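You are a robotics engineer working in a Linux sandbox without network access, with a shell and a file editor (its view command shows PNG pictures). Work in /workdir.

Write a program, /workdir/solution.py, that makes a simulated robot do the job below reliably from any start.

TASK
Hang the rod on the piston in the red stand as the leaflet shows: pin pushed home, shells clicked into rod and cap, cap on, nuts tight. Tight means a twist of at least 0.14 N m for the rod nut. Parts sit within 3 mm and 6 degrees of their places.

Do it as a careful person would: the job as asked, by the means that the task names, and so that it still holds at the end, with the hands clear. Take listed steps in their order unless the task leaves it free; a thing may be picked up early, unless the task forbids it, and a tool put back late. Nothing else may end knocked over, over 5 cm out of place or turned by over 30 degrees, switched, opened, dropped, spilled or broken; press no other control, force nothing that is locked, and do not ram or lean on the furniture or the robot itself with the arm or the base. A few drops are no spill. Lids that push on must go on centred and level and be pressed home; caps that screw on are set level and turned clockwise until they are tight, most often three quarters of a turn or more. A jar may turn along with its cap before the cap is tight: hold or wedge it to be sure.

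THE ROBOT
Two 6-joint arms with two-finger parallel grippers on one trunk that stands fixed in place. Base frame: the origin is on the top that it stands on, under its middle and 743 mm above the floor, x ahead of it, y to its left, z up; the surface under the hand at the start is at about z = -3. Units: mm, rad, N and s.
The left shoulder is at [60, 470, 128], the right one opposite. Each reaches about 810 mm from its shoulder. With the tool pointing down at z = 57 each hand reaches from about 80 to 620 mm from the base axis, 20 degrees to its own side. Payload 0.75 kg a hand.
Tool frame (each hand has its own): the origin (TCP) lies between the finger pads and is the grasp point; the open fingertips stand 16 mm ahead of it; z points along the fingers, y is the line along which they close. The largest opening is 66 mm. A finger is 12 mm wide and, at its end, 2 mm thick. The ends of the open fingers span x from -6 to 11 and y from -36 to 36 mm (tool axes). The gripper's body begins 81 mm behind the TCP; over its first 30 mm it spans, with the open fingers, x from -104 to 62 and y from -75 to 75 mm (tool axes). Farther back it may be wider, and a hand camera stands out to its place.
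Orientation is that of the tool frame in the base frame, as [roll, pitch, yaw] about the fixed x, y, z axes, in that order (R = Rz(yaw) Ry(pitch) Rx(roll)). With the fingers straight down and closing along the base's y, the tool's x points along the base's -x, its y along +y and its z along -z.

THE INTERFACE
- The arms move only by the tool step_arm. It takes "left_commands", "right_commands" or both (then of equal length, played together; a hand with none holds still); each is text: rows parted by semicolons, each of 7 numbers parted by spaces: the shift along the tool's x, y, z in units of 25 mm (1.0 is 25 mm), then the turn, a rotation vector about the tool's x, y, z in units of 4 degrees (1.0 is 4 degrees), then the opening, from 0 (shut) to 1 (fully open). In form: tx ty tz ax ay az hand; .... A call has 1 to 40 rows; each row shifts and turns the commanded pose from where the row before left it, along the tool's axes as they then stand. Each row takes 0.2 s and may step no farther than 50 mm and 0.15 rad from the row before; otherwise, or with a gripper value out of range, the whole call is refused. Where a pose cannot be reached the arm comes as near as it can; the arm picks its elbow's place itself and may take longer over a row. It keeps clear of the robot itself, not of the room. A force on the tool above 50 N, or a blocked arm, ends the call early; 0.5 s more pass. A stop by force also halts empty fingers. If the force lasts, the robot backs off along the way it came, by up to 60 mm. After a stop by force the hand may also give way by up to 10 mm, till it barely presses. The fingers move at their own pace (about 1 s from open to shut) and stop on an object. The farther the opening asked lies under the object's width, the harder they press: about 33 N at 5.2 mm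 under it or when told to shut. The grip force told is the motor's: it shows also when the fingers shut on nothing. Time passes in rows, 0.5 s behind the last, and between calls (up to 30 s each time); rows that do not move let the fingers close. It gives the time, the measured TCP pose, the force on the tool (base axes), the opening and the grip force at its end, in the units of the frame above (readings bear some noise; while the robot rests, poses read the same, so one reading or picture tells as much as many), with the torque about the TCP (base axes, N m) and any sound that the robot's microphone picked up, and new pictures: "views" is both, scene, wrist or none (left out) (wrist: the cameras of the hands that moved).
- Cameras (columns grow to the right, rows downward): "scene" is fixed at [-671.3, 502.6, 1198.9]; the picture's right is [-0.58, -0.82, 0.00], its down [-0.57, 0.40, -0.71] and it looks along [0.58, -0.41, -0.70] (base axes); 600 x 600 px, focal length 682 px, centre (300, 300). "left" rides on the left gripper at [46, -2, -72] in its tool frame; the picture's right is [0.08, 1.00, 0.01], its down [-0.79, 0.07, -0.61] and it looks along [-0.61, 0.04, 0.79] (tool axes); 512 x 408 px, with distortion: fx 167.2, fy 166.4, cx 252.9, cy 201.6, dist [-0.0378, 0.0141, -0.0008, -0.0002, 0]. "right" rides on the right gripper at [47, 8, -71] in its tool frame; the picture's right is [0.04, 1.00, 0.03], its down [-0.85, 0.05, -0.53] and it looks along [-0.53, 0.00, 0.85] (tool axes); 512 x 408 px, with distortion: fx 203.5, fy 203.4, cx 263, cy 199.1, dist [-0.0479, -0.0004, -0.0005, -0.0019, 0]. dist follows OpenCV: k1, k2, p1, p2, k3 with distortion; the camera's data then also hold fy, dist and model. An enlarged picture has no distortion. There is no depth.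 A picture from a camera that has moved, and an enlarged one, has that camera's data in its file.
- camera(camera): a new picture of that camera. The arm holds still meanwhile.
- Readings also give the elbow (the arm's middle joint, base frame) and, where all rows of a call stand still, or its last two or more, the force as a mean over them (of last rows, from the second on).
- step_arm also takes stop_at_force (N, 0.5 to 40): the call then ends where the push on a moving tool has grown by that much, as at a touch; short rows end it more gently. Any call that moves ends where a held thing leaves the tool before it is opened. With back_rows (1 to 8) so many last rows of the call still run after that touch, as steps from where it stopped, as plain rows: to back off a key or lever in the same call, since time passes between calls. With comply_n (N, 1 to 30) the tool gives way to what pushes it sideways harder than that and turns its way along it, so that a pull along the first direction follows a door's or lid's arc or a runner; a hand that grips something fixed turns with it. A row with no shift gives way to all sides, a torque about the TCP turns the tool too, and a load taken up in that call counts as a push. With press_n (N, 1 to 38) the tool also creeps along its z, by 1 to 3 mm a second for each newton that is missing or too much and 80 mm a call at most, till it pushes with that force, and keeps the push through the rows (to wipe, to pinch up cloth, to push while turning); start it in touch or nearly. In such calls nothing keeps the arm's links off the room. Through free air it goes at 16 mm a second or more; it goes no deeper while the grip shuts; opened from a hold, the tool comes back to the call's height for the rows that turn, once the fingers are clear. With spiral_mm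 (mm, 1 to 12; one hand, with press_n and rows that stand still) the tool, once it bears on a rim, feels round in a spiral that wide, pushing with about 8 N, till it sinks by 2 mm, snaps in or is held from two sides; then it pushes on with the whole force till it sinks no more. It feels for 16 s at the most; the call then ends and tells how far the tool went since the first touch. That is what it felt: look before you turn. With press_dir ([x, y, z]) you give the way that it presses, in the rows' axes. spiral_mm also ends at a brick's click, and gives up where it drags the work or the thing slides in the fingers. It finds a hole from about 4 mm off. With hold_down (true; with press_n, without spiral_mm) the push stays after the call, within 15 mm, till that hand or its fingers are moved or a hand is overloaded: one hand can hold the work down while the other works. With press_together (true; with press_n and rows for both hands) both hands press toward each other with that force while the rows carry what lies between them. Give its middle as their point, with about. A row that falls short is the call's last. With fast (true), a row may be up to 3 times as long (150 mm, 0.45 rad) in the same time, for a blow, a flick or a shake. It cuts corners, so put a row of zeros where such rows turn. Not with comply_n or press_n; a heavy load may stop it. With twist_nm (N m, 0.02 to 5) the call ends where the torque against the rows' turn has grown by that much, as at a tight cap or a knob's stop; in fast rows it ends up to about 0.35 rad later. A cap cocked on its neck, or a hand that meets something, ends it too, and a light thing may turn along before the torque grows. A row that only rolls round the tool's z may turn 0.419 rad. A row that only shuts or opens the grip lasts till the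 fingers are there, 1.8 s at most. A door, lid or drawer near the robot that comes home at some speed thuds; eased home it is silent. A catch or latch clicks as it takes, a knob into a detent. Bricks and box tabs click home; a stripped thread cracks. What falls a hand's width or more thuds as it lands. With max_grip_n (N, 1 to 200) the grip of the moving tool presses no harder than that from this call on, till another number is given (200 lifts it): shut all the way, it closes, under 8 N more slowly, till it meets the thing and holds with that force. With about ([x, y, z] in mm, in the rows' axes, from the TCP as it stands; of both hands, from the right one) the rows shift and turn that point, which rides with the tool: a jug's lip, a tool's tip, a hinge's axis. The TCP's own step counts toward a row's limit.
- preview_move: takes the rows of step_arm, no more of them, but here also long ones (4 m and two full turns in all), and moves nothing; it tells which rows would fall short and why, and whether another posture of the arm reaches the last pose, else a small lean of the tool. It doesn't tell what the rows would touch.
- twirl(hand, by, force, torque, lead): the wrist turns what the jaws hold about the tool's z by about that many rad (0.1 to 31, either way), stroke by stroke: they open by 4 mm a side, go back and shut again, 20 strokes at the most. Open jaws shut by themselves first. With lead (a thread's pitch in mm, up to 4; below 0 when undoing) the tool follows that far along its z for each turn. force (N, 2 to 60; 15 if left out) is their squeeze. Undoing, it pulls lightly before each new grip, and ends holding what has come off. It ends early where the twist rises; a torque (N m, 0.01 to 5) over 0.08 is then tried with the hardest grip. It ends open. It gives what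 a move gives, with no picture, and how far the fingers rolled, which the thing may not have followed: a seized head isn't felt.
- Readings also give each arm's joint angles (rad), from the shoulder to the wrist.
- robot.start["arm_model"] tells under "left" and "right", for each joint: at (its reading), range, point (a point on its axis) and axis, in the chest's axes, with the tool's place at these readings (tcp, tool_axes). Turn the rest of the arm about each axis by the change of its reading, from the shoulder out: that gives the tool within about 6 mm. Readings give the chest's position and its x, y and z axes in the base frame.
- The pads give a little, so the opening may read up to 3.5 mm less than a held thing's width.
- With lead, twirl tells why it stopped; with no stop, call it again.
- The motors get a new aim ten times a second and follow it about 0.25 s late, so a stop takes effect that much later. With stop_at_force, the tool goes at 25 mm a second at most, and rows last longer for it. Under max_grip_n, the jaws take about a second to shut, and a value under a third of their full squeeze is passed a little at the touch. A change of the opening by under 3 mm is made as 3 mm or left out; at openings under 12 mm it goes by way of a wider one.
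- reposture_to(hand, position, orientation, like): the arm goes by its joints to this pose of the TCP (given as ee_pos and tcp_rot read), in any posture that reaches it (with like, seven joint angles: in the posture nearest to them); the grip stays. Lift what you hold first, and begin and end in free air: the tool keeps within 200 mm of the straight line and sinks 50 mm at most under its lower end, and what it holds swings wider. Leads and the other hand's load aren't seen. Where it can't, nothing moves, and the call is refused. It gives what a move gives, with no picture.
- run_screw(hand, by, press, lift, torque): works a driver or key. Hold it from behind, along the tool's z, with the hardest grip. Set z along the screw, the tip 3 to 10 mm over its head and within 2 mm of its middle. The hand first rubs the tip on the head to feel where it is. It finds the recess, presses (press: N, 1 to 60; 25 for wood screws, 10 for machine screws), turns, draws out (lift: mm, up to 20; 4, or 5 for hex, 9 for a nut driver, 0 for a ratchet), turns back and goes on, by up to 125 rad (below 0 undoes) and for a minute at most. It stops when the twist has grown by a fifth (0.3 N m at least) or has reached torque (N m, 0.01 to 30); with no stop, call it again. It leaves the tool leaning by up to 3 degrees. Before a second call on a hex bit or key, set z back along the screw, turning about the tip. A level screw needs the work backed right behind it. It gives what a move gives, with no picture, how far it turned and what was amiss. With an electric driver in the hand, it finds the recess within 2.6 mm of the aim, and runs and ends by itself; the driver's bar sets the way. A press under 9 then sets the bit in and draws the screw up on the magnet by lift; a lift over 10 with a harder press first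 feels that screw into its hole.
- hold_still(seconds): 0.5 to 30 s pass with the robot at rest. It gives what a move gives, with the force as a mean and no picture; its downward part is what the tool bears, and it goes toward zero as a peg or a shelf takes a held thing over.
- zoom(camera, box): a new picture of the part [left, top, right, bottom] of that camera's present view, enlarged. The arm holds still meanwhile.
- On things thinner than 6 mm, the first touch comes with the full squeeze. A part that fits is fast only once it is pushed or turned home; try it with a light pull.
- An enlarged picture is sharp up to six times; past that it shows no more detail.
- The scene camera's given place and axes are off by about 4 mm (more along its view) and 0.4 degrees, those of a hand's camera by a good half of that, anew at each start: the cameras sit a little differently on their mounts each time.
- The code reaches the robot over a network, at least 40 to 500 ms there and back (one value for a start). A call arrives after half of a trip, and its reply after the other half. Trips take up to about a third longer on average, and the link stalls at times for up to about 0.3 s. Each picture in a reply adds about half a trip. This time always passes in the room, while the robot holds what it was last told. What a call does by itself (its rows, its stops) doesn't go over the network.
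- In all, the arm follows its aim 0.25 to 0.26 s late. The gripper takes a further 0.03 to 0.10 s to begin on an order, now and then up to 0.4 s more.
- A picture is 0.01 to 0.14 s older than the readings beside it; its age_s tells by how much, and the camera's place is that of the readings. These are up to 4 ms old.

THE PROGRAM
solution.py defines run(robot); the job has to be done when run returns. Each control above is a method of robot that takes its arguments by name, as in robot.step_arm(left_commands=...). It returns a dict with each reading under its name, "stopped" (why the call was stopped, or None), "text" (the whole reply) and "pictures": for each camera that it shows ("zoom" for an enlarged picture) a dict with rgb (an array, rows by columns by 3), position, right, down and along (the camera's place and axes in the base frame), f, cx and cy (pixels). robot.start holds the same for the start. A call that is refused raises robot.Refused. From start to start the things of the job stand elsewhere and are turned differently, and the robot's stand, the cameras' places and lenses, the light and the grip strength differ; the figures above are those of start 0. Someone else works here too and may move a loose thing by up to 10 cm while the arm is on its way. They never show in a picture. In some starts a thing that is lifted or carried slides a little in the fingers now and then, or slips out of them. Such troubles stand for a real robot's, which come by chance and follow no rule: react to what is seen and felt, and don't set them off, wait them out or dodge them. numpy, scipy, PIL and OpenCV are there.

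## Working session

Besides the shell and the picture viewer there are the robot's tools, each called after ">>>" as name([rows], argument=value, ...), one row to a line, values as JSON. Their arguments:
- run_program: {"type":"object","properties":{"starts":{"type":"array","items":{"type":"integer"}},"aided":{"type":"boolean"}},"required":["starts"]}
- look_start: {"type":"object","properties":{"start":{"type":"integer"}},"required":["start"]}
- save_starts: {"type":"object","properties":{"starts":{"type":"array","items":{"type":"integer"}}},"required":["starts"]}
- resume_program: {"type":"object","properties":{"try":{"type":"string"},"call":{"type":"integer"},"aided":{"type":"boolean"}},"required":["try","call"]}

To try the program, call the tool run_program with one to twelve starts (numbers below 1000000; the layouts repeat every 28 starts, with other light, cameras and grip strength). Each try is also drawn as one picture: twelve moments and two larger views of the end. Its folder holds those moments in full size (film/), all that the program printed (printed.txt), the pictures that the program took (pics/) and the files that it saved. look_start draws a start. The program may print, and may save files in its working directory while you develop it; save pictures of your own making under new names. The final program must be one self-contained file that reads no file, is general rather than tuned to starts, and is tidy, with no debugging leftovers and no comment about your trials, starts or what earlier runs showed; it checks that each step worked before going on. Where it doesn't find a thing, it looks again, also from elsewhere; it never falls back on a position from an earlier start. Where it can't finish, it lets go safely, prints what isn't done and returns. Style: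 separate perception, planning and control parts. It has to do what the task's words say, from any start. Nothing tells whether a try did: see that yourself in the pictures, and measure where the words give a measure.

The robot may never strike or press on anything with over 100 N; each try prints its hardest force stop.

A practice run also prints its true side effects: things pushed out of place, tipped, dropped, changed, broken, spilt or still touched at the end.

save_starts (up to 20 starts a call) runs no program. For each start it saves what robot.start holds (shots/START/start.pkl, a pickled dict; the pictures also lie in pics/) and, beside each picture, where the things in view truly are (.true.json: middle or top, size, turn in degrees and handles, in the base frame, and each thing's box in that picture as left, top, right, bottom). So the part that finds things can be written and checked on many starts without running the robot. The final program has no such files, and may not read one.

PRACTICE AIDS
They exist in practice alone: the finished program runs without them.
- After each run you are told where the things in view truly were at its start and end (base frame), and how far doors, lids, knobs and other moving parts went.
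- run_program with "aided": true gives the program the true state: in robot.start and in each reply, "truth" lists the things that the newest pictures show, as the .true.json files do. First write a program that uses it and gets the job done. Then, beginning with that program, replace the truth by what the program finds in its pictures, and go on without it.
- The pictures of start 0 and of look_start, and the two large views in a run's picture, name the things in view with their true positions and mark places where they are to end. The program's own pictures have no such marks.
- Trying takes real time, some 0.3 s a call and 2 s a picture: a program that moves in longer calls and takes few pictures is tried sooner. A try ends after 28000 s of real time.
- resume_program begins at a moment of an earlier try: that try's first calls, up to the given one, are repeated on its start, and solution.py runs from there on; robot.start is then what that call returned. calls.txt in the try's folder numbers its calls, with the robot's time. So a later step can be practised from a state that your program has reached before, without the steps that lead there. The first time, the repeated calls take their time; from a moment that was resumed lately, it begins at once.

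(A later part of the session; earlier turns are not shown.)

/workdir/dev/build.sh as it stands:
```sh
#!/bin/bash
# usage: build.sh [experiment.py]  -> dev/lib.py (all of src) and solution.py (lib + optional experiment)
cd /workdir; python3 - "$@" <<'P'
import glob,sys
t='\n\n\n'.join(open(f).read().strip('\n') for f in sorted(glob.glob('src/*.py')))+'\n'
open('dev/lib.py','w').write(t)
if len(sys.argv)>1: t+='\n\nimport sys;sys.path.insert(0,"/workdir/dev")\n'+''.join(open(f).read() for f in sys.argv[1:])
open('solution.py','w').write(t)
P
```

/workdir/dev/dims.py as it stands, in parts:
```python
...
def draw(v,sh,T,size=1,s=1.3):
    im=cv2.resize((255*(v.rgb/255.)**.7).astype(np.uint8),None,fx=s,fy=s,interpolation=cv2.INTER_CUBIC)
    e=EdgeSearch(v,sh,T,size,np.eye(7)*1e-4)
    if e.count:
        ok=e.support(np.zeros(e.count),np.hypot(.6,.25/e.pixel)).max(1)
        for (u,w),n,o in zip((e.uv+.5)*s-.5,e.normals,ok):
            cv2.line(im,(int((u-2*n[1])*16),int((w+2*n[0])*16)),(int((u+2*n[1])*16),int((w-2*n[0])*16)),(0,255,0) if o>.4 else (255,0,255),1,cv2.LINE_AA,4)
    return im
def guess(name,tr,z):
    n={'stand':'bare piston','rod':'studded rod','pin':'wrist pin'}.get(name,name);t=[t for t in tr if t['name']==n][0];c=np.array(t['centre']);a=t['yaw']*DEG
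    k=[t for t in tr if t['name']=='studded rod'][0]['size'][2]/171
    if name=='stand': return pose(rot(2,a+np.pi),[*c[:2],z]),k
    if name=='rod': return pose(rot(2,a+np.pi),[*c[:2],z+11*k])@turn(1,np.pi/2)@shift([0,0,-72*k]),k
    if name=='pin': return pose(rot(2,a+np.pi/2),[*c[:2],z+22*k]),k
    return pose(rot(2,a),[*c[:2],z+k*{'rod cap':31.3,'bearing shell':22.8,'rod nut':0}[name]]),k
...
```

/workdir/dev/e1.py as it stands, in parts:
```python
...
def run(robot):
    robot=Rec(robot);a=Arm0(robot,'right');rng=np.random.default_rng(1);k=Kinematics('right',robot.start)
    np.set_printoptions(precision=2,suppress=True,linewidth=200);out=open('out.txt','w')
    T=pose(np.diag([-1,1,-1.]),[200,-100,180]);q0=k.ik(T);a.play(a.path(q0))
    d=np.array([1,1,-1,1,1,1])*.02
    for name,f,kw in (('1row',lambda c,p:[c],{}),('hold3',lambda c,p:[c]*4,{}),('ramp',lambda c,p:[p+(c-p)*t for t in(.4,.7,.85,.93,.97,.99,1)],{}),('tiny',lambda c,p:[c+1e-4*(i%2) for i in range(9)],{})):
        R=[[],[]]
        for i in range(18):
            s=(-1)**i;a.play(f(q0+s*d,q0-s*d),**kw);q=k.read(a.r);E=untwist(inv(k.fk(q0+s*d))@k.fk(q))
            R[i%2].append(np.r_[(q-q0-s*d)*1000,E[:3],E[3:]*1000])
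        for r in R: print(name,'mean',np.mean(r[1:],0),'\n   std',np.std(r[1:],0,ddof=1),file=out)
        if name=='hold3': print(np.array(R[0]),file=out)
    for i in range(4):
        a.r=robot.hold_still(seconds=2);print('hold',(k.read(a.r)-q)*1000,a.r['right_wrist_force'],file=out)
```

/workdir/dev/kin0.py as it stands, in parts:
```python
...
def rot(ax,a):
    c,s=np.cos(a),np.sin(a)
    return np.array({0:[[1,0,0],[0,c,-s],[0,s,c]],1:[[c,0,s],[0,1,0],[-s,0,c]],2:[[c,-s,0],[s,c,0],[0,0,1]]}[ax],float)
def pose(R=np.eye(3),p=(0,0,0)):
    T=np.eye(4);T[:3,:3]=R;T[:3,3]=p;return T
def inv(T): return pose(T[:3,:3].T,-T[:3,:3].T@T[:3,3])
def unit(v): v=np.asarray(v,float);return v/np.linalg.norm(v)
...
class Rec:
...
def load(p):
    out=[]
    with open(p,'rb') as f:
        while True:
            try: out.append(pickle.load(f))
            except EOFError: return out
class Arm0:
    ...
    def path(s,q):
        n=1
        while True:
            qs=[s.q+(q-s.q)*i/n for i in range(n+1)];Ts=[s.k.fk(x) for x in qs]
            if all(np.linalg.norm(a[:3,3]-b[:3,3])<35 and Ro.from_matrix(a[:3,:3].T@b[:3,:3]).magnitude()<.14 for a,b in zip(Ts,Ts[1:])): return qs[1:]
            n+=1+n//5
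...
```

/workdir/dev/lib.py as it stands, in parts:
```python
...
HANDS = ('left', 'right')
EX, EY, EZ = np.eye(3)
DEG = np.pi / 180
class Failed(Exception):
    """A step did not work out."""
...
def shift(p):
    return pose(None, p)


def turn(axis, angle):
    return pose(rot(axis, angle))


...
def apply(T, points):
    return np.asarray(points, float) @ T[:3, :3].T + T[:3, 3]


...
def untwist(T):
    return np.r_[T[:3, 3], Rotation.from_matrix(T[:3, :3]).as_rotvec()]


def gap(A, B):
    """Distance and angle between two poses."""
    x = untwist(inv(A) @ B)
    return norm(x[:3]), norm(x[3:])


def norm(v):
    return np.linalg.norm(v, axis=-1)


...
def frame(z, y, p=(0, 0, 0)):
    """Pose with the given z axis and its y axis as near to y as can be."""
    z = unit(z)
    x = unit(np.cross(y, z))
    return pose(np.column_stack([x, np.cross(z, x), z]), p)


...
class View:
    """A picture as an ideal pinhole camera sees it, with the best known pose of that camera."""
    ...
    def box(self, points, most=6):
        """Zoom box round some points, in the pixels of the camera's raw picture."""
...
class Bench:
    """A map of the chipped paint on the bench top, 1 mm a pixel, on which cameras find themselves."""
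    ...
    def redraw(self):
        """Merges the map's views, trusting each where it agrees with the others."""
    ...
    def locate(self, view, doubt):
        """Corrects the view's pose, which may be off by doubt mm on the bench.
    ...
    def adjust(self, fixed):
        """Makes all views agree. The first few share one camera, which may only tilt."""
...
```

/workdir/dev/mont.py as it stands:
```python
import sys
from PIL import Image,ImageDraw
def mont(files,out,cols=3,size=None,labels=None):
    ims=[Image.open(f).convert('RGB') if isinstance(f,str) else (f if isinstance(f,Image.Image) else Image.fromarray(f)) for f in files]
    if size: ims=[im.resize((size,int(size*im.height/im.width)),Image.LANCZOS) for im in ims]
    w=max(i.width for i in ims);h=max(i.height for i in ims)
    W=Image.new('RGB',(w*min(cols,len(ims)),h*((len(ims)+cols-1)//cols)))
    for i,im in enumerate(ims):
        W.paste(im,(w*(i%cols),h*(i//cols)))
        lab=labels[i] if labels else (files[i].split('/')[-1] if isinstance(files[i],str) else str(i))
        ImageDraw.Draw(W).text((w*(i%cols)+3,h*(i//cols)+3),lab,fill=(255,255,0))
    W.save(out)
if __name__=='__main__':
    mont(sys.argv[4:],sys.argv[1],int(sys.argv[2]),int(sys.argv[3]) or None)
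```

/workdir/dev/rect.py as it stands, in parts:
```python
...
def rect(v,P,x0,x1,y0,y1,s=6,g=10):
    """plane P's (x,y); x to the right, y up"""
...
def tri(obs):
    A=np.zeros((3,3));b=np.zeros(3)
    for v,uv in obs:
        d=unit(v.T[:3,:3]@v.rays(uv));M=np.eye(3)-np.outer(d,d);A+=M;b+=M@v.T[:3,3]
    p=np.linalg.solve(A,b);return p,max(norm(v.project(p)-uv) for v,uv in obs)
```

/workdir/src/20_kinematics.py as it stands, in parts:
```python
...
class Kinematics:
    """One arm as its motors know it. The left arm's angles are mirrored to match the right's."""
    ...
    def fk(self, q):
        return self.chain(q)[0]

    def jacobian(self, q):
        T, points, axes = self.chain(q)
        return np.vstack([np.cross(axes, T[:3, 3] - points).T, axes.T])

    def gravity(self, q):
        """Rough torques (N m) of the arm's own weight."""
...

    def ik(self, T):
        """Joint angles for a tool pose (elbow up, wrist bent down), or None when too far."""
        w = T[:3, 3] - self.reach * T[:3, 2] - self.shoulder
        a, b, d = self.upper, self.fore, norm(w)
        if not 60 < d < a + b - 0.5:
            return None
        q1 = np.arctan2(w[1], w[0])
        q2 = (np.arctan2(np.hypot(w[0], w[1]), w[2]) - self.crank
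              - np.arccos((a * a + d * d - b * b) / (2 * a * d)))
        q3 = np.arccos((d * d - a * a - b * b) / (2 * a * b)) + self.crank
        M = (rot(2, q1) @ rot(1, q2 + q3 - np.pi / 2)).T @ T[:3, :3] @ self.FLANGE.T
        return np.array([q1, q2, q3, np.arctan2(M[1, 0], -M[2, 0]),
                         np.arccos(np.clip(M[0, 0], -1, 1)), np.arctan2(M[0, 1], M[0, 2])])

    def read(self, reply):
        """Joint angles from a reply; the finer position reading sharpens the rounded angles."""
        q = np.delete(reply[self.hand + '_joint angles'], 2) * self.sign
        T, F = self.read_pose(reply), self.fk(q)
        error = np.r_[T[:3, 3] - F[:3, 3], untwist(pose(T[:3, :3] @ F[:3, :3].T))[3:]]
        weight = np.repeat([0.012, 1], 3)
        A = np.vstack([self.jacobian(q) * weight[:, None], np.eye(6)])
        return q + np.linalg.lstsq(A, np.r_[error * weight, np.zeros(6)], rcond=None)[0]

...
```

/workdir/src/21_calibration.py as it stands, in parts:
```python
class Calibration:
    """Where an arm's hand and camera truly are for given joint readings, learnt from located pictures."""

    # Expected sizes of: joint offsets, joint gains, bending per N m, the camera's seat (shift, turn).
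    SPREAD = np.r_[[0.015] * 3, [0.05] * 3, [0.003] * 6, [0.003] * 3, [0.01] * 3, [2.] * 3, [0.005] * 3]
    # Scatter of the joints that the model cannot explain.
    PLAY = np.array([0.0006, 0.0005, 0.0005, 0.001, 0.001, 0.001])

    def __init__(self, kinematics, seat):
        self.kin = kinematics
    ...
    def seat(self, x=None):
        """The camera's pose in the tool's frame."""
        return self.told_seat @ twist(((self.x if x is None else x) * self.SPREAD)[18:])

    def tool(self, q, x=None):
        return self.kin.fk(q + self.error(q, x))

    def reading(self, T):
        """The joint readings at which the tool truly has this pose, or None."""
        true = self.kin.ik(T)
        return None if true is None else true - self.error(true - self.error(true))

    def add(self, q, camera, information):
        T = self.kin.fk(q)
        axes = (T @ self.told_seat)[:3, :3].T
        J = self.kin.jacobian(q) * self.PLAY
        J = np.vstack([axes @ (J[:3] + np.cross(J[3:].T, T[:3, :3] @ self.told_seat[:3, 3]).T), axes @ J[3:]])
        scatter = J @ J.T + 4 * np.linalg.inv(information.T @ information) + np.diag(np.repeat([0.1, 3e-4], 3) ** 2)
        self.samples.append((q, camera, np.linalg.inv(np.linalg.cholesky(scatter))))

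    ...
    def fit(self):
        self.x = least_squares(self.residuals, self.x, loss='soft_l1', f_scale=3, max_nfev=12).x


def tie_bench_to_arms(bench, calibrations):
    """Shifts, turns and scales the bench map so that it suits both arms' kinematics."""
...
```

View /workdir/view/a.png

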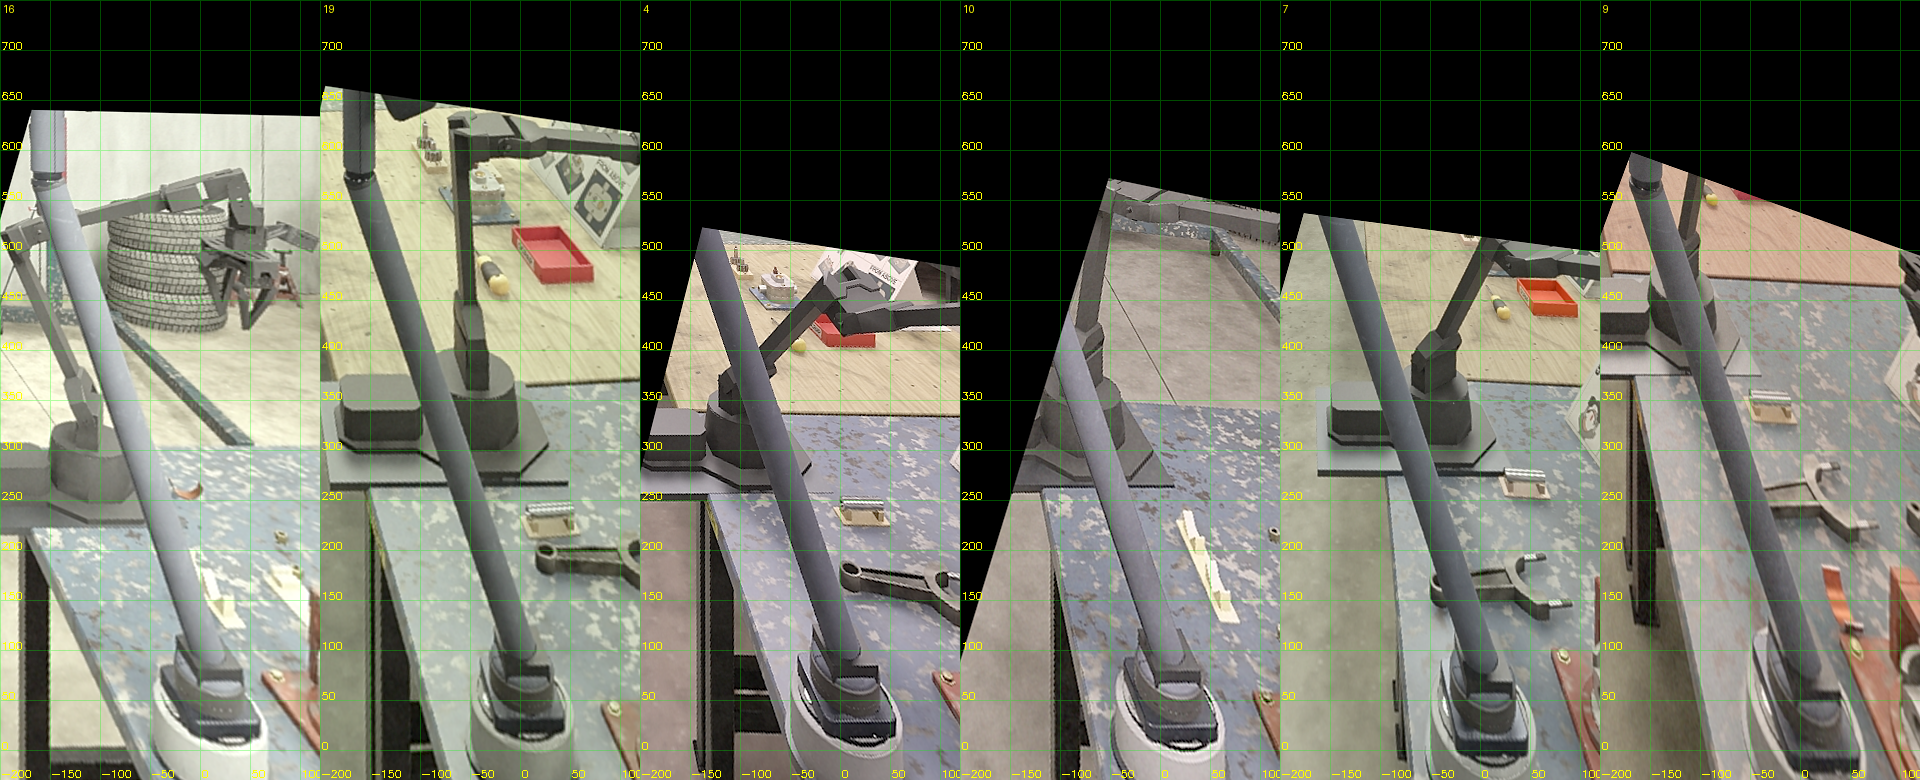

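```bash
cd /workdir
python3 - <<'E'
s=open('src/20_kinematics.py').read()
a=s.index("    def ik(self");b=s.index("    def read(self")
s=s[:a]+'''    def ik(self, T, bend=1):
        """Joint angles for a tool pose, with the wrist bent down (1) or up (-1); None when too far."""
        w = T[:3, 3] - self.reach * T[:3, 2] - self.shoulder
        a, b, d = self.upper, self.fore, norm(w)
        if not 60 < d < a + b - 0.5:
            return None
        q1 = np.arctan2(w[1], w[0])
        q2 = (np.arctan2(np.hypot(w[0], w[1]), w[2]) - self.crank
              - np.arccos((a * a + d * d - b * b) / (2 * a * d)))
        q3 = np.arccos((d * d - a * a - b * b) / (2 * a * b)) + self.crank
        M = bend * (rot(2, q1) @ rot(1, q2 + q3 - np.pi / 2)).T @ T[:3, :3] @ self.FLANGE.T
        return np.array([q1, q2, q3, np.arctan2(M[1, 0], -M[2, 0]),
                         bend * np.arccos(np.clip(bend * M[0, 0], -1, 1)), np.arctan2(M[0, 1], M[0, 2])])

    def within_limits(self, q, margin=0.05):
        return q is not None and bool(np.all((q > self.low + margin) & (q < self.high - margin)))

'''+s[b:]
s=s.replace("return np.vstack([np.cross(axes, T[:3, 3] - points).T, axes.T])","return np.vstack([np.cross(axes, apply(T, point) - points).T, axes.T])").replace("def jacobian(self, q):","def jacobian(self, q, point=(0, 0, 0)):")
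open('src/20_kinematics.py','w').write(s)
s=open('src/21_calibration.py').read()
s=s.replace("def reading(self, T):","def reading(self, T, bend=1):").replace("self.kin.ik(T)","self.kin.ik(T, bend)")
open('src/21_calibration.py','w').write(s)
E
cat > src/30_arm.py <<'E'
# ======================================================================================
# CONTROL
# ======================================================================================

class Link:
    """The line to the robot, with its latest readings."""

    def __init__(self, robot):
        self.robot = robot
        self.readings = robot.start

    def call(self, name, **arguments):
        try:
            reply = getattr(self.robot, name)(**arguments)
        except self.robot.Refused as refusal:
            raise Failed(f'the robot refused {name}: {refusal}') from refusal
        self.readings = {**self.readings, **reply}
        return reply


class Servo:
    """Drives one arm's soft joints, making up for their sag and friction."""

    STIFFNESS = np.array([45, 100, 110, 10, 37, 10.])  # N m per rad
    JITTER = np.array([1, 1.5, 2.5, 2, 2.5, 2]) * 1e-3

    def __init__(self, link, hand):
        self.link, self.hand = link, hand
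        self.kin = Kinematics(hand, link.readings)
        self.load = (0., np.zeros(3))  # weight in N, and where it acts in the tool's frame
        self.opening = 1.
        self.command = self.q - self.sag(self.q)
        self.trust = 0.

    @property
    def q(self):
        return self.kin.read(self.link.readings)

    @property
    def width(self):
        return self.link.readings[self.hand + '_width']

    def give(self, q, force, point, torque=(0, 0, 0)):
        """How far the joints yield to a force at a point of the tool."""
        return self.kin.jacobian(q, point).T @ np.r_[np.asarray(force) / 1000, torque] / self.STIFFNESS

    def sag(self, q):
        weight, point = self.load
        return self.kin.gravity(q) * [0, 0.0023, 0.0023, 0, 0, 0] + self.give(q, -weight * EZ, point)

    def friction(self, q):
        """How far each joint trails its aim."""
        return (np.array([4.5, 2.5, 3, 3, 3, 3]) + np.abs(self.kin.gravity(q)) * [0, 1.25, 1.25, 0, 0, 0]) * 1e-3

    def commands(self, path):
        """The commands under which the joints pass through these readings."""
        moves = np.diff([self.q, *path], axis=0)
        return [q - self.sag(q) + np.sign(move) * (self.friction(q) - self.JITTER * np.exp(-abs(move) / self.JITTER))
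                for q, move in zip(path, moves)]

    def rows(self, commands):
        """The commands as (row, command) pairs, with long steps split up."""
        rows, last, before = [], self.command, self.kin.fk(self.command)
        for command in commands:
            length, angle = gap(before, self.kin.fk(command))
            for q in np.linspace(last, command, int(max(length / 45, angle / 0.14)) + 2)[1:]:
                step = untwist(inv(before) @ self.kin.fk(q)) / np.repeat([25, 4 * DEG], 3)
                rows.append((' '.join(f'{v:.5f}' for v in (*step, self.opening)), q))
                last, before = q, self.kin.fk(q)
        return rows

    def send(self, commands, rest=1, **options):
        """Plays commands, then rests for some rows."""
        rows = self.rows(list(commands) + [commands[-1] if len(commands) else self.command] * rest)
        for i in range(0, len(rows), 40):
            text = '; '.join(row for row, _ in rows[i:i + 40])
            reply = self.link.call('step_arm', **{self.hand + '_commands': text}, **options)
            self.command = rows[i:i + 40][-1][1]
            if reply['stopped'] or 'out of reach' in reply['text']:
                self.command, self.trust = self.q - self.sag(self.q), 0.
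                raise Failed(f"the {self.hand} arm stopped: {reply['stopped'] or 'out of reach'}")
        return reply

    def follow(self, path, rest=1):
        """Moves through free air, and learns from where the arm ends up what it was really told."""
        self.send(self.commands(path), rest)
        self.command = self.command + (self.q - path[-1]) * (1 - self.trust)
        self.trust = 0.4
E
cat > dev/e3.py <<'E'
from kin0 import Rec
import pickle
def run(robot):
    np.set_printoptions(precision=1,suppress=True,linewidth=200)
    out=open('out.txt','w',buffering=1)
    robot=Rec(robot);link=Link(robot);st=robot.start;A={h:Servo(link,h) for h in HANDS}
    C={h:Calibration(A[h].kin,inv(A[h].kin.fk(A[h].q))@View(st['pictures'][h]).told) for h in HANDS}
    def go(a,q,rest=1):
        q=np.array(q,float);n=int(np.max(np.abs(q-a.q)/[.06,.06,.08,.1,.1,.12]))+3;t=np.linspace(0,1,n+1)[1:];t=(t+(1-np.cos(t*np.pi))/2)/2
        robot.tag=('go',a.hand,q);a.follow(a.q+np.outer(t,q-a.q),rest);print('go',a.hand,(a.q-q)*1000,file=out)
    for h,a in A.items():
        T=a.kin.fk(a.q);T[2,3]=340;w=T[:2,3]-a.kin.shoulder[:2];T[:2,3]=a.kin.shoulder[:2]+unit(w)*min(norm(w),380);go(a,a.kin.ik(T))
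        go(a,[-.5 if h=='right' else .5,-.3,1.5,0,1.9,0])
    B=Bench();B.z=-5.
    for x in (30,210,390):
        for y in (180,360):
            robot.tag='tile';B.views.append(View(robot.zoom(camera='scene',box=[x,y,x+180,y+180])['pictures']['zoom']))
    B.redraw();S=[]
    for h,a in A.items():
        s=1 if h=='right' else -1;c=C[h]
        for az,r,z,lean,side,roll in ((10,260,330,0,0,0),(45,330,330,-15,0,0),(70,400,330,0,0,0),(55,400,330,5,20,90),(35,400,340,15,-20,-90),(60,300,330,20,0,130),(40,200,320,-10,10,-45)):
            R=rot(2,az*s*DEG)@rot(1,-lean*DEG)@rot(0,side*s*DEG)@np.diag([-1,1,-1.])@rot(2,roll*s*DEG)
            q=a.kin.ik(pose(R,[60+r*np.cos(az*DEG),-470*s+s*r*np.sin(az*DEG),z]))
            if not a.kin.within_limits(q): print('skip',az,q,file=out);continue
            go(a,q);v=View(link.call('camera',camera=h)['pictures'][h]);v.T=c.tool(a.q)@c.seat()
            inf=B.locate(v,100 if not c.samples else 50)
            if inf is None: print('fail',file=out);continue
            c.add(a.q,v.T,inf/5);c.fit();B.views.append(v);S.append((h,a.q,v,inf))
        for g in (0,.3,.6,1):
            a.opening=g;a.send([],3);robot.tag=('fingers',h,a.q,a.width);robot.zoom(camera=h,box=[96,100,416,356]);print(g,a.width,file=out)
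        go(a,[0,-.3,1.5,0,1.9,0])
    B.adjust(6);B.adjust(6)
    for c in C.values(): c.samples=[]
    for h,q,v,inf in S: C[h].add(q,v.T,inf)
    tie_bench_to_arms(B,list(C.values()));B.redraw();pickle.dump((B,C),open('cal.pkl','wb'))
    a=A['right'];c=C['right'];sc=View(st['pictures']['scene'],B.views[0].T);P=np.array([330,-200,170.]);d=unit(P+[0,0,60]-sc.T[:3,3])
    F=frame(-EZ-d*(-EZ@d),d,P)
    for g,roll in ((1,-90),(0,-90),(0,0),(0,90),(.5,90),(0,180)):
        q=c.reading(F@turn(2,roll*DEG));print('roll',roll,q,file=out)
        if not a.kin.within_limits(q): continue
        a.opening=g
        try: go(a,q,6)
        except Failed as e: print(e,link.readings['text'][-400:],file=out);continue
        T=c.tool(a.q)
        for zc,half in ((-100,130),(-30,45)):
            robot.tag=('hand',a.q,a.width);robot.zoom(camera='scene',box=sc.box(apply(T,[0,0,zc]+half*np.vstack([np.eye(3),-np.eye(3)]))))
    down=np.diag([-1,1,-1.])
    go(a,c.reading(pose(down,[100,-200,250])))
    for p in ([0,0,60],[-40,0,220]):
        x=untwist(inv(a.kin.fk(a.q))@pose(down,p))/np.repeat([25,4*DEG],3)
        print('preview',robot.preview_move(right_commands=' '.join('%.3f'%v for v in x)+' 0')['text'],file=out)
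    # wrist through its straight posture
    go(a,[.3,-.6,2.2,0,1,0]);go(a,[.3,-.6,2.4,.3,-.6,.5]);go(a,[.5,-.6,2.4,-.3,.6,0]);go(a,[.5,-.6,2.4,.6,.1,0]);go(a,[.5,-.6,2.2,0,1,0])
    ps=[t for t in st['truth'] if t['name']=='bare piston'][0];k=ps['size'][0]/75.7
    Sd=pose(rot(2,ps['yaw']*DEG+np.pi),[ps['centre'][0]+4,ps['centre'][1],B.z])
    # stiffness: closed fingers against the stand's near jaw
    for n,p,R in (([0,0,-1],[0,-40*k,109.5*k+16+4],down),([-1,0,0],[12*k+10,-35*k,109.5*k+16-10],rot(2,np.pi/2)@down),([0,1,0],[0,-62*k-10,109.5*k+16-10],down)):
        T=Sd@pose(R,p);n=Sd[:3,:3]@n
        go(a,c.reading(shift([0,0,60])@T));go(a,c.reading(T));c0=a.command.copy();q0=a.q
        for f in (1,2,3,4,6,8,10,6,3,0):
            cm=c0+a.give(q0,n*f,[0,0,14]);robot.tag=('press',cm)
            try: r=a.send(np.linspace(a.command,cm,4)[1:],5)
            except Failed as e: print(e,file=out);break
            print(f,'lag',(cm+a.sag(a.q)-a.q)*1000,'pos',untwist(inv(T)@c.tool(a.q))*[1,1,1,57,57,57],'F',r['right_wrist_force'],r['right_wrist_torque'],file=out)
            if norm(r['right_wrist_force'])>25: a.send(np.linspace(a.command,c0,6)[1:],3);break
        go(a,c.reading(shift([0,0,60])@T))
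E
bash dev/build.sh dev/e3.py
```

```text
(no output)
```

>>> run_program(starts=[26,4], aided=true)

```text
start 26: the program crashed; ended at 138 s after 52 calls; force stops 0; side effects: none; picture: runs/010_start26/film.png
truly, at the start (base frame, mm): studded rod middle [268.0, 192.0, 9.0], turned -173.0 degrees; wrist pin middle [189.0, 341.0, 21.0], turned -96.0 degrees; rod cap middle [331.0, -187.0, 14.0], turned 79.0 degrees; bearing shell middle [181.0, -139.0, 10.0], turned 68.0 degrees; bearing shell middle [275.0, -11.0, 10.0], turned -21.0 degrees; rod nut middle [310.0, 8.0, 4.0], turned -92.0 degrees; rod nut middle [176.0, -99.0, 4.0], turned 156.0 degrees; leaflet middle [506.0, 181.0, 138.0], turned -93.0 degrees; bare piston middle [165.0, 22.0, 39.0], turned 174.0 degrees
truly, at the end (base frame, mm): studded rod middle [268.0, 192.0, 9.0], turned -173.0 degrees; wrist pin middle [189.0, 341.0, 21.0], turned -96.0 degrees; rod cap middle [331.0, -187.0, 14.0], turned 79.0 degrees; bearing shell middle [181.0, -139.0, 10.0], turned 68.0 degrees; bearing shell middle [275.0, -11.0, 10.0], turned -21.0 degrees; rod nut middle [310.0, 8.0, 4.0], turned -92.0 degrees; rod nut middle [176.0, -99.0, 4.0], turned 156.0 degrees; leaflet middle [506.0, 181.0, 138.0], turned -93.0 degrees
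Traceback (most recent call last):
  File "solution.py", line 806, in run
    tie_bench_to_arms(B,list(C.values()));B.redraw();pickle.dump((B,C),open('cal.pkl','wb'))
                                                     ~~~~~~~~~~~^^^^^^^^^^^^^^^^^^^^^^^^^^^^
_pickle.PicklingError: Can't pickle <class '<run_path>.Bench'>: import of module '<run_path>' failed

start 4: the program crashed; ended at 141 s after 52 calls; force stops 0; side effects: none; picture: runs/010_start4/film.png
truly, at the start (base frame, mm): studded rod middle [174.0, 174.0, 10.0], turned 167.0 degrees; wrist pin middle [183.0, 309.0, 21.0], turned -92.0 degrees; rod cap middle [302.0, 42.0, 15.0], turned -147.0 degrees; bearing shell middle [180.0, -243.0, 11.0], turned 28.0 degrees; bearing shell middle [172.0, -330.0, 11.0], turned -123.0 degrees; rod nut middle [347.0, -216.0, 5.0], turned 68.0 degrees; rod nut middle [244.0, -318.0, 5.0], turned 40.0 degrees; bare piston middle [181.0, -12.0, 38.0], turned 178.0 degrees; leaflet middle [495.0, 219.0, 133.0], turned -91.0 degrees
truly, at the end (base frame, mm): studded rod middle [174.0, 174.0, 10.0], turned 167.0 degrees; wrist pin middle [183.0, 309.0, 21.0], turned -92.0 degrees; rod cap middle [302.0, 42.0, 15.0], turned -147.0 degrees; bearing shell middle [180.0, -243.0, 11.0], turned 28.0 degrees; bearing shell middle [172.0, -330.0, 11.0], turned -123.0 degrees; rod nut middle [347.0, -216.0, 5.0], turned 68.0 degrees; rod nut middle [244.0, -318.0, 5.0], turned 40.0 degrees; leaflet middle [495.0, 219.0, 133.0], turned -91.0 degrees
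Traceback (most recent call last):
  File "solution.py", line 806, in run
    tie_bench_to_arms(B,list(C.values()));B.redraw();pickle.dump((B,C),open('cal.pkl','wb'))
                                                     ~~~~~~~~~~~^^^^^^^^^^^^^^^^^^^^^^^^^^^^
_pickle.PicklingError: Can't pickle <class '<run_path>.Bench'>: import of module '<run_path>' failed
```

```bash
cd /workdir && sed -i "s|^if len(sys.argv)>1: t+=.*|if len(sys.argv)>1: t='import sys;sys.path.insert(0,\"/workdir/dev\")\\\\nfrom lib import *\\\\n'+''.join(open(f).read() for f in sys.argv[1:])|" dev/build.sh && bash dev/build.sh dev/e3.py && head -4 solution.py
```

```text
import sys;sys.path.insert(0,"/workdir/dev")
from lib import *
from kin0 import Rec
import pickle
```

>>> run_program(starts=[26,4], aided=true)

```text
start 26: the program ran to its end; ended at 321 s after 115 calls; force stops 0; side effects: none; picture: runs/011_start26/film.png
truly, at the start (base frame, mm): studded rod middle [268.0, 192.0, 9.0], turned -173.0 degrees; wrist pin middle [189.0, 341.0, 21.0], turned -96.0 degrees; rod cap middle [331.0, -187.0, 14.0], turned 79.0 degrees; bearing shell middle [181.0, -139.0, 10.0], turned 68.0 degrees; bearing shell middle [275.0, -11.0, 10.0], turned -21.0 degrees; rod nut middle [310.0, 8.0, 4.0], turned -92.0 degrees; rod nut middle [176.0, -99.0, 4.0], turned 156.0 degrees; leaflet middle [506.0, 181.0, 138.0], turned -93.0 degrees; bare piston middle [165.0, 22.0, 39.0], turned 174.0 degrees
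truly, at the end (base frame, mm): studded rod middle [268.0, 192.0, 9.0], turned -173.0 degrees; wrist pin middle [189.0, 341.0, 21.0], turned -96.0 degrees; rod cap middle [331.0, -187.0, 14.0], turned 79.0 degrees; bearing shell middle [181.0, -139.0, 10.0], turned 68.0 degrees; bearing shell middle [275.0, -11.0, 10.0], turned -21.0 degrees; rod nut middle [310.0, 8.0, 4.0], turned -92.0 degrees; rod nut middle [176.0, -99.0, 4.0], turned 156.0 degrees; bare piston middle [165.0, 22.0, 39.0], turned 174.0 degrees; leaflet middle [506.0, 181.0, 138.0], turned -93.0 degrees

start 4: the program ran to its end; ended at 326 s after 115 calls; force stops 0; side effects: none; picture: runs/011_start4/film.png
truly, at the start (base frame, mm): studded rod middle [174.0, 174.0, 10.0], turned 167.0 degrees; wrist pin middle [183.0, 309.0, 21.0], turned -92.0 degrees; rod cap middle [302.0, 42.0, 15.0], turned -147.0 degrees; bearing shell middle [180.0, -243.0, 11.0], turned 28.0 degrees; bearing shell middle [172.0, -330.0, 11.0], turned -123.0 degrees; rod nut middle [347.0, -216.0, 5.0], turned 68.0 degrees; rod nut middle [244.0, -318.0, 5.0], turned 40.0 degrees; bare piston middle [181.0, -12.0, 38.0], turned 178.0 degrees; leaflet middle [495.0, 219.0, 133.0], turned -91.0 degrees
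truly, at the end (base frame, mm): studded rod middle [174.0, 174.0, 10.0], turned 167.0 degrees; wrist pin middle [183.0, 309.0, 21.0], turned -92.0 degrees; rod cap middle [302.0, 42.0, 15.0], turned -147.0 degrees; bearing shell middle [180.0, -243.0, 11.0], turned 28.0 degrees; bearing shell middle [172.0, -330.0, 11.0], turned -123.0 degrees; rod nut middle [347.0, -216.0, 5.0], turned 68.0 degrees; rod nut middle [244.0, -318.0, 5.0], turned 40.0 degrees; bare piston middle [181.0, -12.0, 38.0], turned 178.0 degrees; leaflet middle [495.0, 219.0, 133.0], turned -91.0 degrees
```

```bash
cd /workdir && tr -s ' ' < runs/011_start26/out.txt | cut -c1-190 | sed -n '1,12p;25,200p'; python3 - <<'E'
import sys;sys.path.insert(0,'/workdir/dev')
from rect import *
from kin0 import load
B,C=pickle.load(open('runs/011_start26/cal.pkl','rb'));L=load('runs/011_start26/log.pkl')
ims=[[],[]];n=0
for name,t,k,r in L:
    if name=='zoom' and t[0]=='hand':
        v=View(r['pictures']['zoom'],B.views[0].T);T=C['right'].tool(t[1]);e=unit(apply(inv(T),v.T[:3,3]))
        P=pose(np.array([[1,0,0],[0,0,-1],[0,1,0.]])) if abs(e[1])>.7 else pose(np.array([[0,0,1],[1,0,0],[0,1,0.]]))
        ims[n%2].append(rect(v,T@P,-130,110,-260,30,2.5,20) if n%2==0 else rect(v,T@P,-60,60,-85,25,5,10));n+=1
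mont(ims[0],'view/a.png',3);mont(ims[1],'view/b.png',3)
E
```

```text
go left [ 0.9 0.4 2.7 1.3 -1.8 0.3]
go left [-6.4 -1. 6. 3.1 -2.1 -0.5]
go right [-0.3 -2.7 12.3 1.2 -5.2 -2.9]
go right [-1.1 -8.7 2.3 3.2 7.6 6.8]
go left [ 0.3 2.3 -1.4 -1.7 8.3 -3. ]
skip 45 [-0.8 0.1 1.1 0. 2.2 0. ]
go left [ 0.4 -2. 4.1 3.7 -4.5 3.2]
go left [-3.8 1.1 -1.7 8.5 2. -0.2]
go left [ 0.1 2.9 -2.8 1.3 3.1 -7.4]
go left [ 5.9 -5.3 7.6 -7.7 -4.1 9.9]
go left [ 1.2 -1.5 -2.5 2.9 1.4 -5.7]
0 0.0
0.3 20.0
0.6 40.0
1 66.0
go right [ -6.5 3.7 0.2 1.4 -6.5 -18.8]
roll -90 [0.7 0.4 1.3 0.2 1.9 0.5]
go right [ 2. 7.2 -10.4 3.9 -0.4 2.3]
roll -90 [0.7 0.4 1.3 0.2 1.9 0.5]
go right [-0.9 3. -5.7 4. 0.4 2.7]
roll 0 [0.7 0.4 1.3 0.2 1.9 2. ]
go right [-0.6 -8.3 9.7 -2.4 -1.3 -3.3]
roll 90 [ 0.7 0.4 1.3 0.2 1.9 -2.7]
go right [-0. 1.8 -1.5 -3.1 -6. 6.3]
roll 90 [ 0.7 0.4 1.3 0.2 1.9 -2.7]
go right [ 0.3 -5.2 4.7 -1. -3.4 6.4]
roll 180 [ 0.7 0.4 1.3 0.2 1.9 -1.1]
go right [-0. 3.5 -2.6 0.4 3.1 -5. ]
go right [ 2.9 -0.5 -1.2 0.1 3.9 -0.4]
preview right hand would fall short: row 1 (row 1: the arm would meet the robot's body; short by 66.0 mm and 0.017 rad; no clear posture reaches the last pose from here)
preview right hand would fall short: row 1 (row 1: the arm would meet the robot's body; short by 46.0 mm and 0.017 rad; no clear posture reaches the last pose from here)
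go right [ 2. 5.6 -5.4 -2.2 8.3 1.8]
go right [ -1.1 -2.6 3.1 16.3 -0.4 -16.2]
go right [ 4.7 -1.4 -4.9 -3.8 8.6 0.1]
go right [ -4.8 -0.4 2.6 126.5 4.7 -121.6]
go right [-0. -0. -5.7 0.5 8.8 -7.9]
go right [-7.4 2. -4.5 -0.9 0.4 -6.7]
go right [-2. 1.2 5.4 -1.3 -8.5 -5. ]
1 lag [ 4.9 6.7 10.6 1.7 -8.1 3.8] pos [-1.1 -1. 5.9 0.8 0. -0.2] F [0.9, -2.4, 1.8] [-0.03, 0.04, 0.07]
2 lag [ 5. 15. 7.5 1.3 -1.3 3.8] pos [-1.2 -1. 5.9 0.5 -0. -0.2] F [1.5, 2.2, 9.7] [-0.12, 0.07, 0.06]
3 lag [ 4. 19.6 10.2 3.1 -1.4 0.6] pos [-1.1 -1. 5.9 0.5 -0.2 -0.1] F [0.2, -3.6, 7.8] [0.0, 0.1, 0.05]
4 lag [ 4. 24.1 12.8 2.7 -1.5 0.6] pos [-1.1 -1. 5.9 0.5 -0.2 -0.1] F [-0.1, -4.7, 9.3] [0.03, 0.06, 0.07]
6 lag [ 3.7 33.3 18.1 2.8 -1.7 0.4] pos [-1.1 -1. 5.9 0.5 -0.2 -0.1] F [0.9, -1.7, 16.0] [0.0, 0.0, 0.09]
8 lag [ 3.3 42.5 23.4 2.8 -1.9 0.1] pos [-1.2 -1. 5.9 0.6 -0.2 -0.1] F [-0.1, -2.0, 18.7] [0.0, 0.07, 0.07]
10 lag [ 3.5 48.6 33.4 2.1 -7.6 0.2] pos [-1.2 -0.9 5.9 0.8 -0.2 -0.1] F [-0.6, -2.7, 23.5] [0.08, 0.12, 0.08]
6 lag [ 3.6 29. 24.9 2.8 -9.9 0.3] pos [-1.1 -0.9 5.9 0.9 -0.2 -0.1] F [1.4, -4.6, 14.0] [0.09, 0.11, 0.1]
3 lag [ 3.6 16.6 14.8 3.9 -6.9 -1.7] pos [-1.1 -1. 5.9 0.8 -0.2 0. ] F [0.8, -1.6, 8.3] [0.05, 0.04, 0.09]
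0 lag [ 3.5 4.2 4.8 5. -4.2 -1.7] pos [-1. -1. 5.9 0.7 -0.2 0. ] F [2.0, 1.2, 6.4] [0.05, -0.05, 0.08]
go right [ 4.4 -0.6 -0.8 -4.9 7.6 9.1]
go right [ 5.9 4.2 -10.4 -2.6 -1.4 9.9]
go right [-0. 1.1 0.5 2.6 1.6 -1.7]
1 lag [ 5.1 9.9 6.9 7.4 -0.6 -0.6] pos [-0.2 3.7 2.1 -0.9 0.1 -0. ] F [0.8, -1.7, 0.8] [0.0, -0.07, 0.07]
2 lag [18.8 10.3 6.1 17.2 1.6 -0.9] pos [-0.2 4.1 2.3 -1.5 0. 0.3] F [3.4, 1.1, 2.5] [-0.05, -0.1, 0.04]
3 lag [33.7 10.3 6.1 27.1 2.4 1.4] pos [-0.1 4.1 2.3 -2.1 -0.1 0.6] F [4.7, -2.6, 0.8] [0.02, -0.15, 0.0]
4 lag [49.2 7.7 10.3 35.8 -1.7 1.5] pos [-0. 4. 2.4 -2.8 0. 1. ] F [8.5, -2.5, 1.9] [-0.08, -0.21, 0.04]
6 lag [77.3 7. 11.1 60.1 -1.2 0.8] pos [ 0.2 3.8 2.5 -3.8 -0. 1.7] F [13.4, -4.7, -0.6] [-0.14, -0.24, 0.21]
8 lag [106.2 7.3 10.4 82.1 0.8 4.2] pos [ 0.5 3.6 2.6 -4.9 -0.2 2.2] F [18.8, -7.4, 1.7] [-0.08, -0.38, 0.29]
the right arm stopped: stopped in row 5 (right hand): the arm was blocked (hand on something outside); the commanded pose is now the measured one
go right [-1.8 -7.7 19.2 1.1 -5.1 -0.5]
go right [ -0.2 8.5 -14.8 3.1 5.2 -2.1]
go right [ 0.7 2.4 0.2 -1.4 -3.5 -0.2]
1 lag [ 3.9 5.7 4.5 0.4 -4.6 1.4] pos [ 0.5 1. 3.3 0.1 0. -0.1] F [-0.3, -0.6, 0.9] [-0.12, -0.01, 0.08]
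2 lag [ 6. 4.9 6.7 0.8 -13.4 2.1] pos [ 0.5 1.7 2.1 0. 0.2 -0. ] F [-0.7, -6.5, -0.9] [0.03, -0.04, 0.06]
3 lag [ 6.2 4.8 3.9 4.3 -15.7 0.5] pos [ 0.8 2.4 2.1 -0.2 0.1 -0. ] F [0.6, -5.1, 1.5] [0.08, 0.1, 0.12]
4 lag [ 7.2 4.6 1.3 7.6 -21.4 -0.6] pos [ 0.8 2.4 2.1 -0.2 0.1 0. ] F [0.1, -9.7, 0.9] [0.08, 0.07, 0.0]
6 lag [ 9.8 4.1 -4.1 13.2 -32.9 0.5] pos [ 0.8 2.4 2.1 -0.2 0.1 -0. ] F [0.2, -13.1, 0.8] [-0.25, -0.05, 0.07]
8 lag [ 12.7 3.7 -9.5 17.7 -44.3 0.4] pos [ 0.9 2.4 2.1 -0.2 0.2 0. ] F [0.0, -17.0, 1.5] [-0.25, -0.03, 0.13]
10 lag [ 15.2 3.2 -14.8 23.6 -55.8 0.4] pos [ 0.9 2.4 2.1 -0.2 0.2 0. ] F [-0.6, -24.2, 1.4] [-0.3, 0.0, 0.17]
6 lag [ 10.5 4.1 -4.1 11.7 -32.9 1.1] pos [ 0.8 2.4 2.1 -0.2 0.2 0. ] F [0.0, -12.7, 4.2] [-0.21, 0.04, 0.15]
3 lag [ 6.8 5.5 2.9 2.8 -14.2 1.1] pos [ 0.8 2.5 2.1 -0.3 0.2 0. ] F [1.9, -0.9, 6.8] [-0.17, 0.05, 0.13]
0 lag [ 1.6 5. 11.2 -0.2 -7.2 -3.5] pos [ 0.6 0.5 2.5 0.4 -0.1 0.1] F [0.3, -1.2, 0.6] [-0.04, 0.06, 0.02]
go right [ 2.5 3.8 -14. -0.2 18.3 5. ]
```

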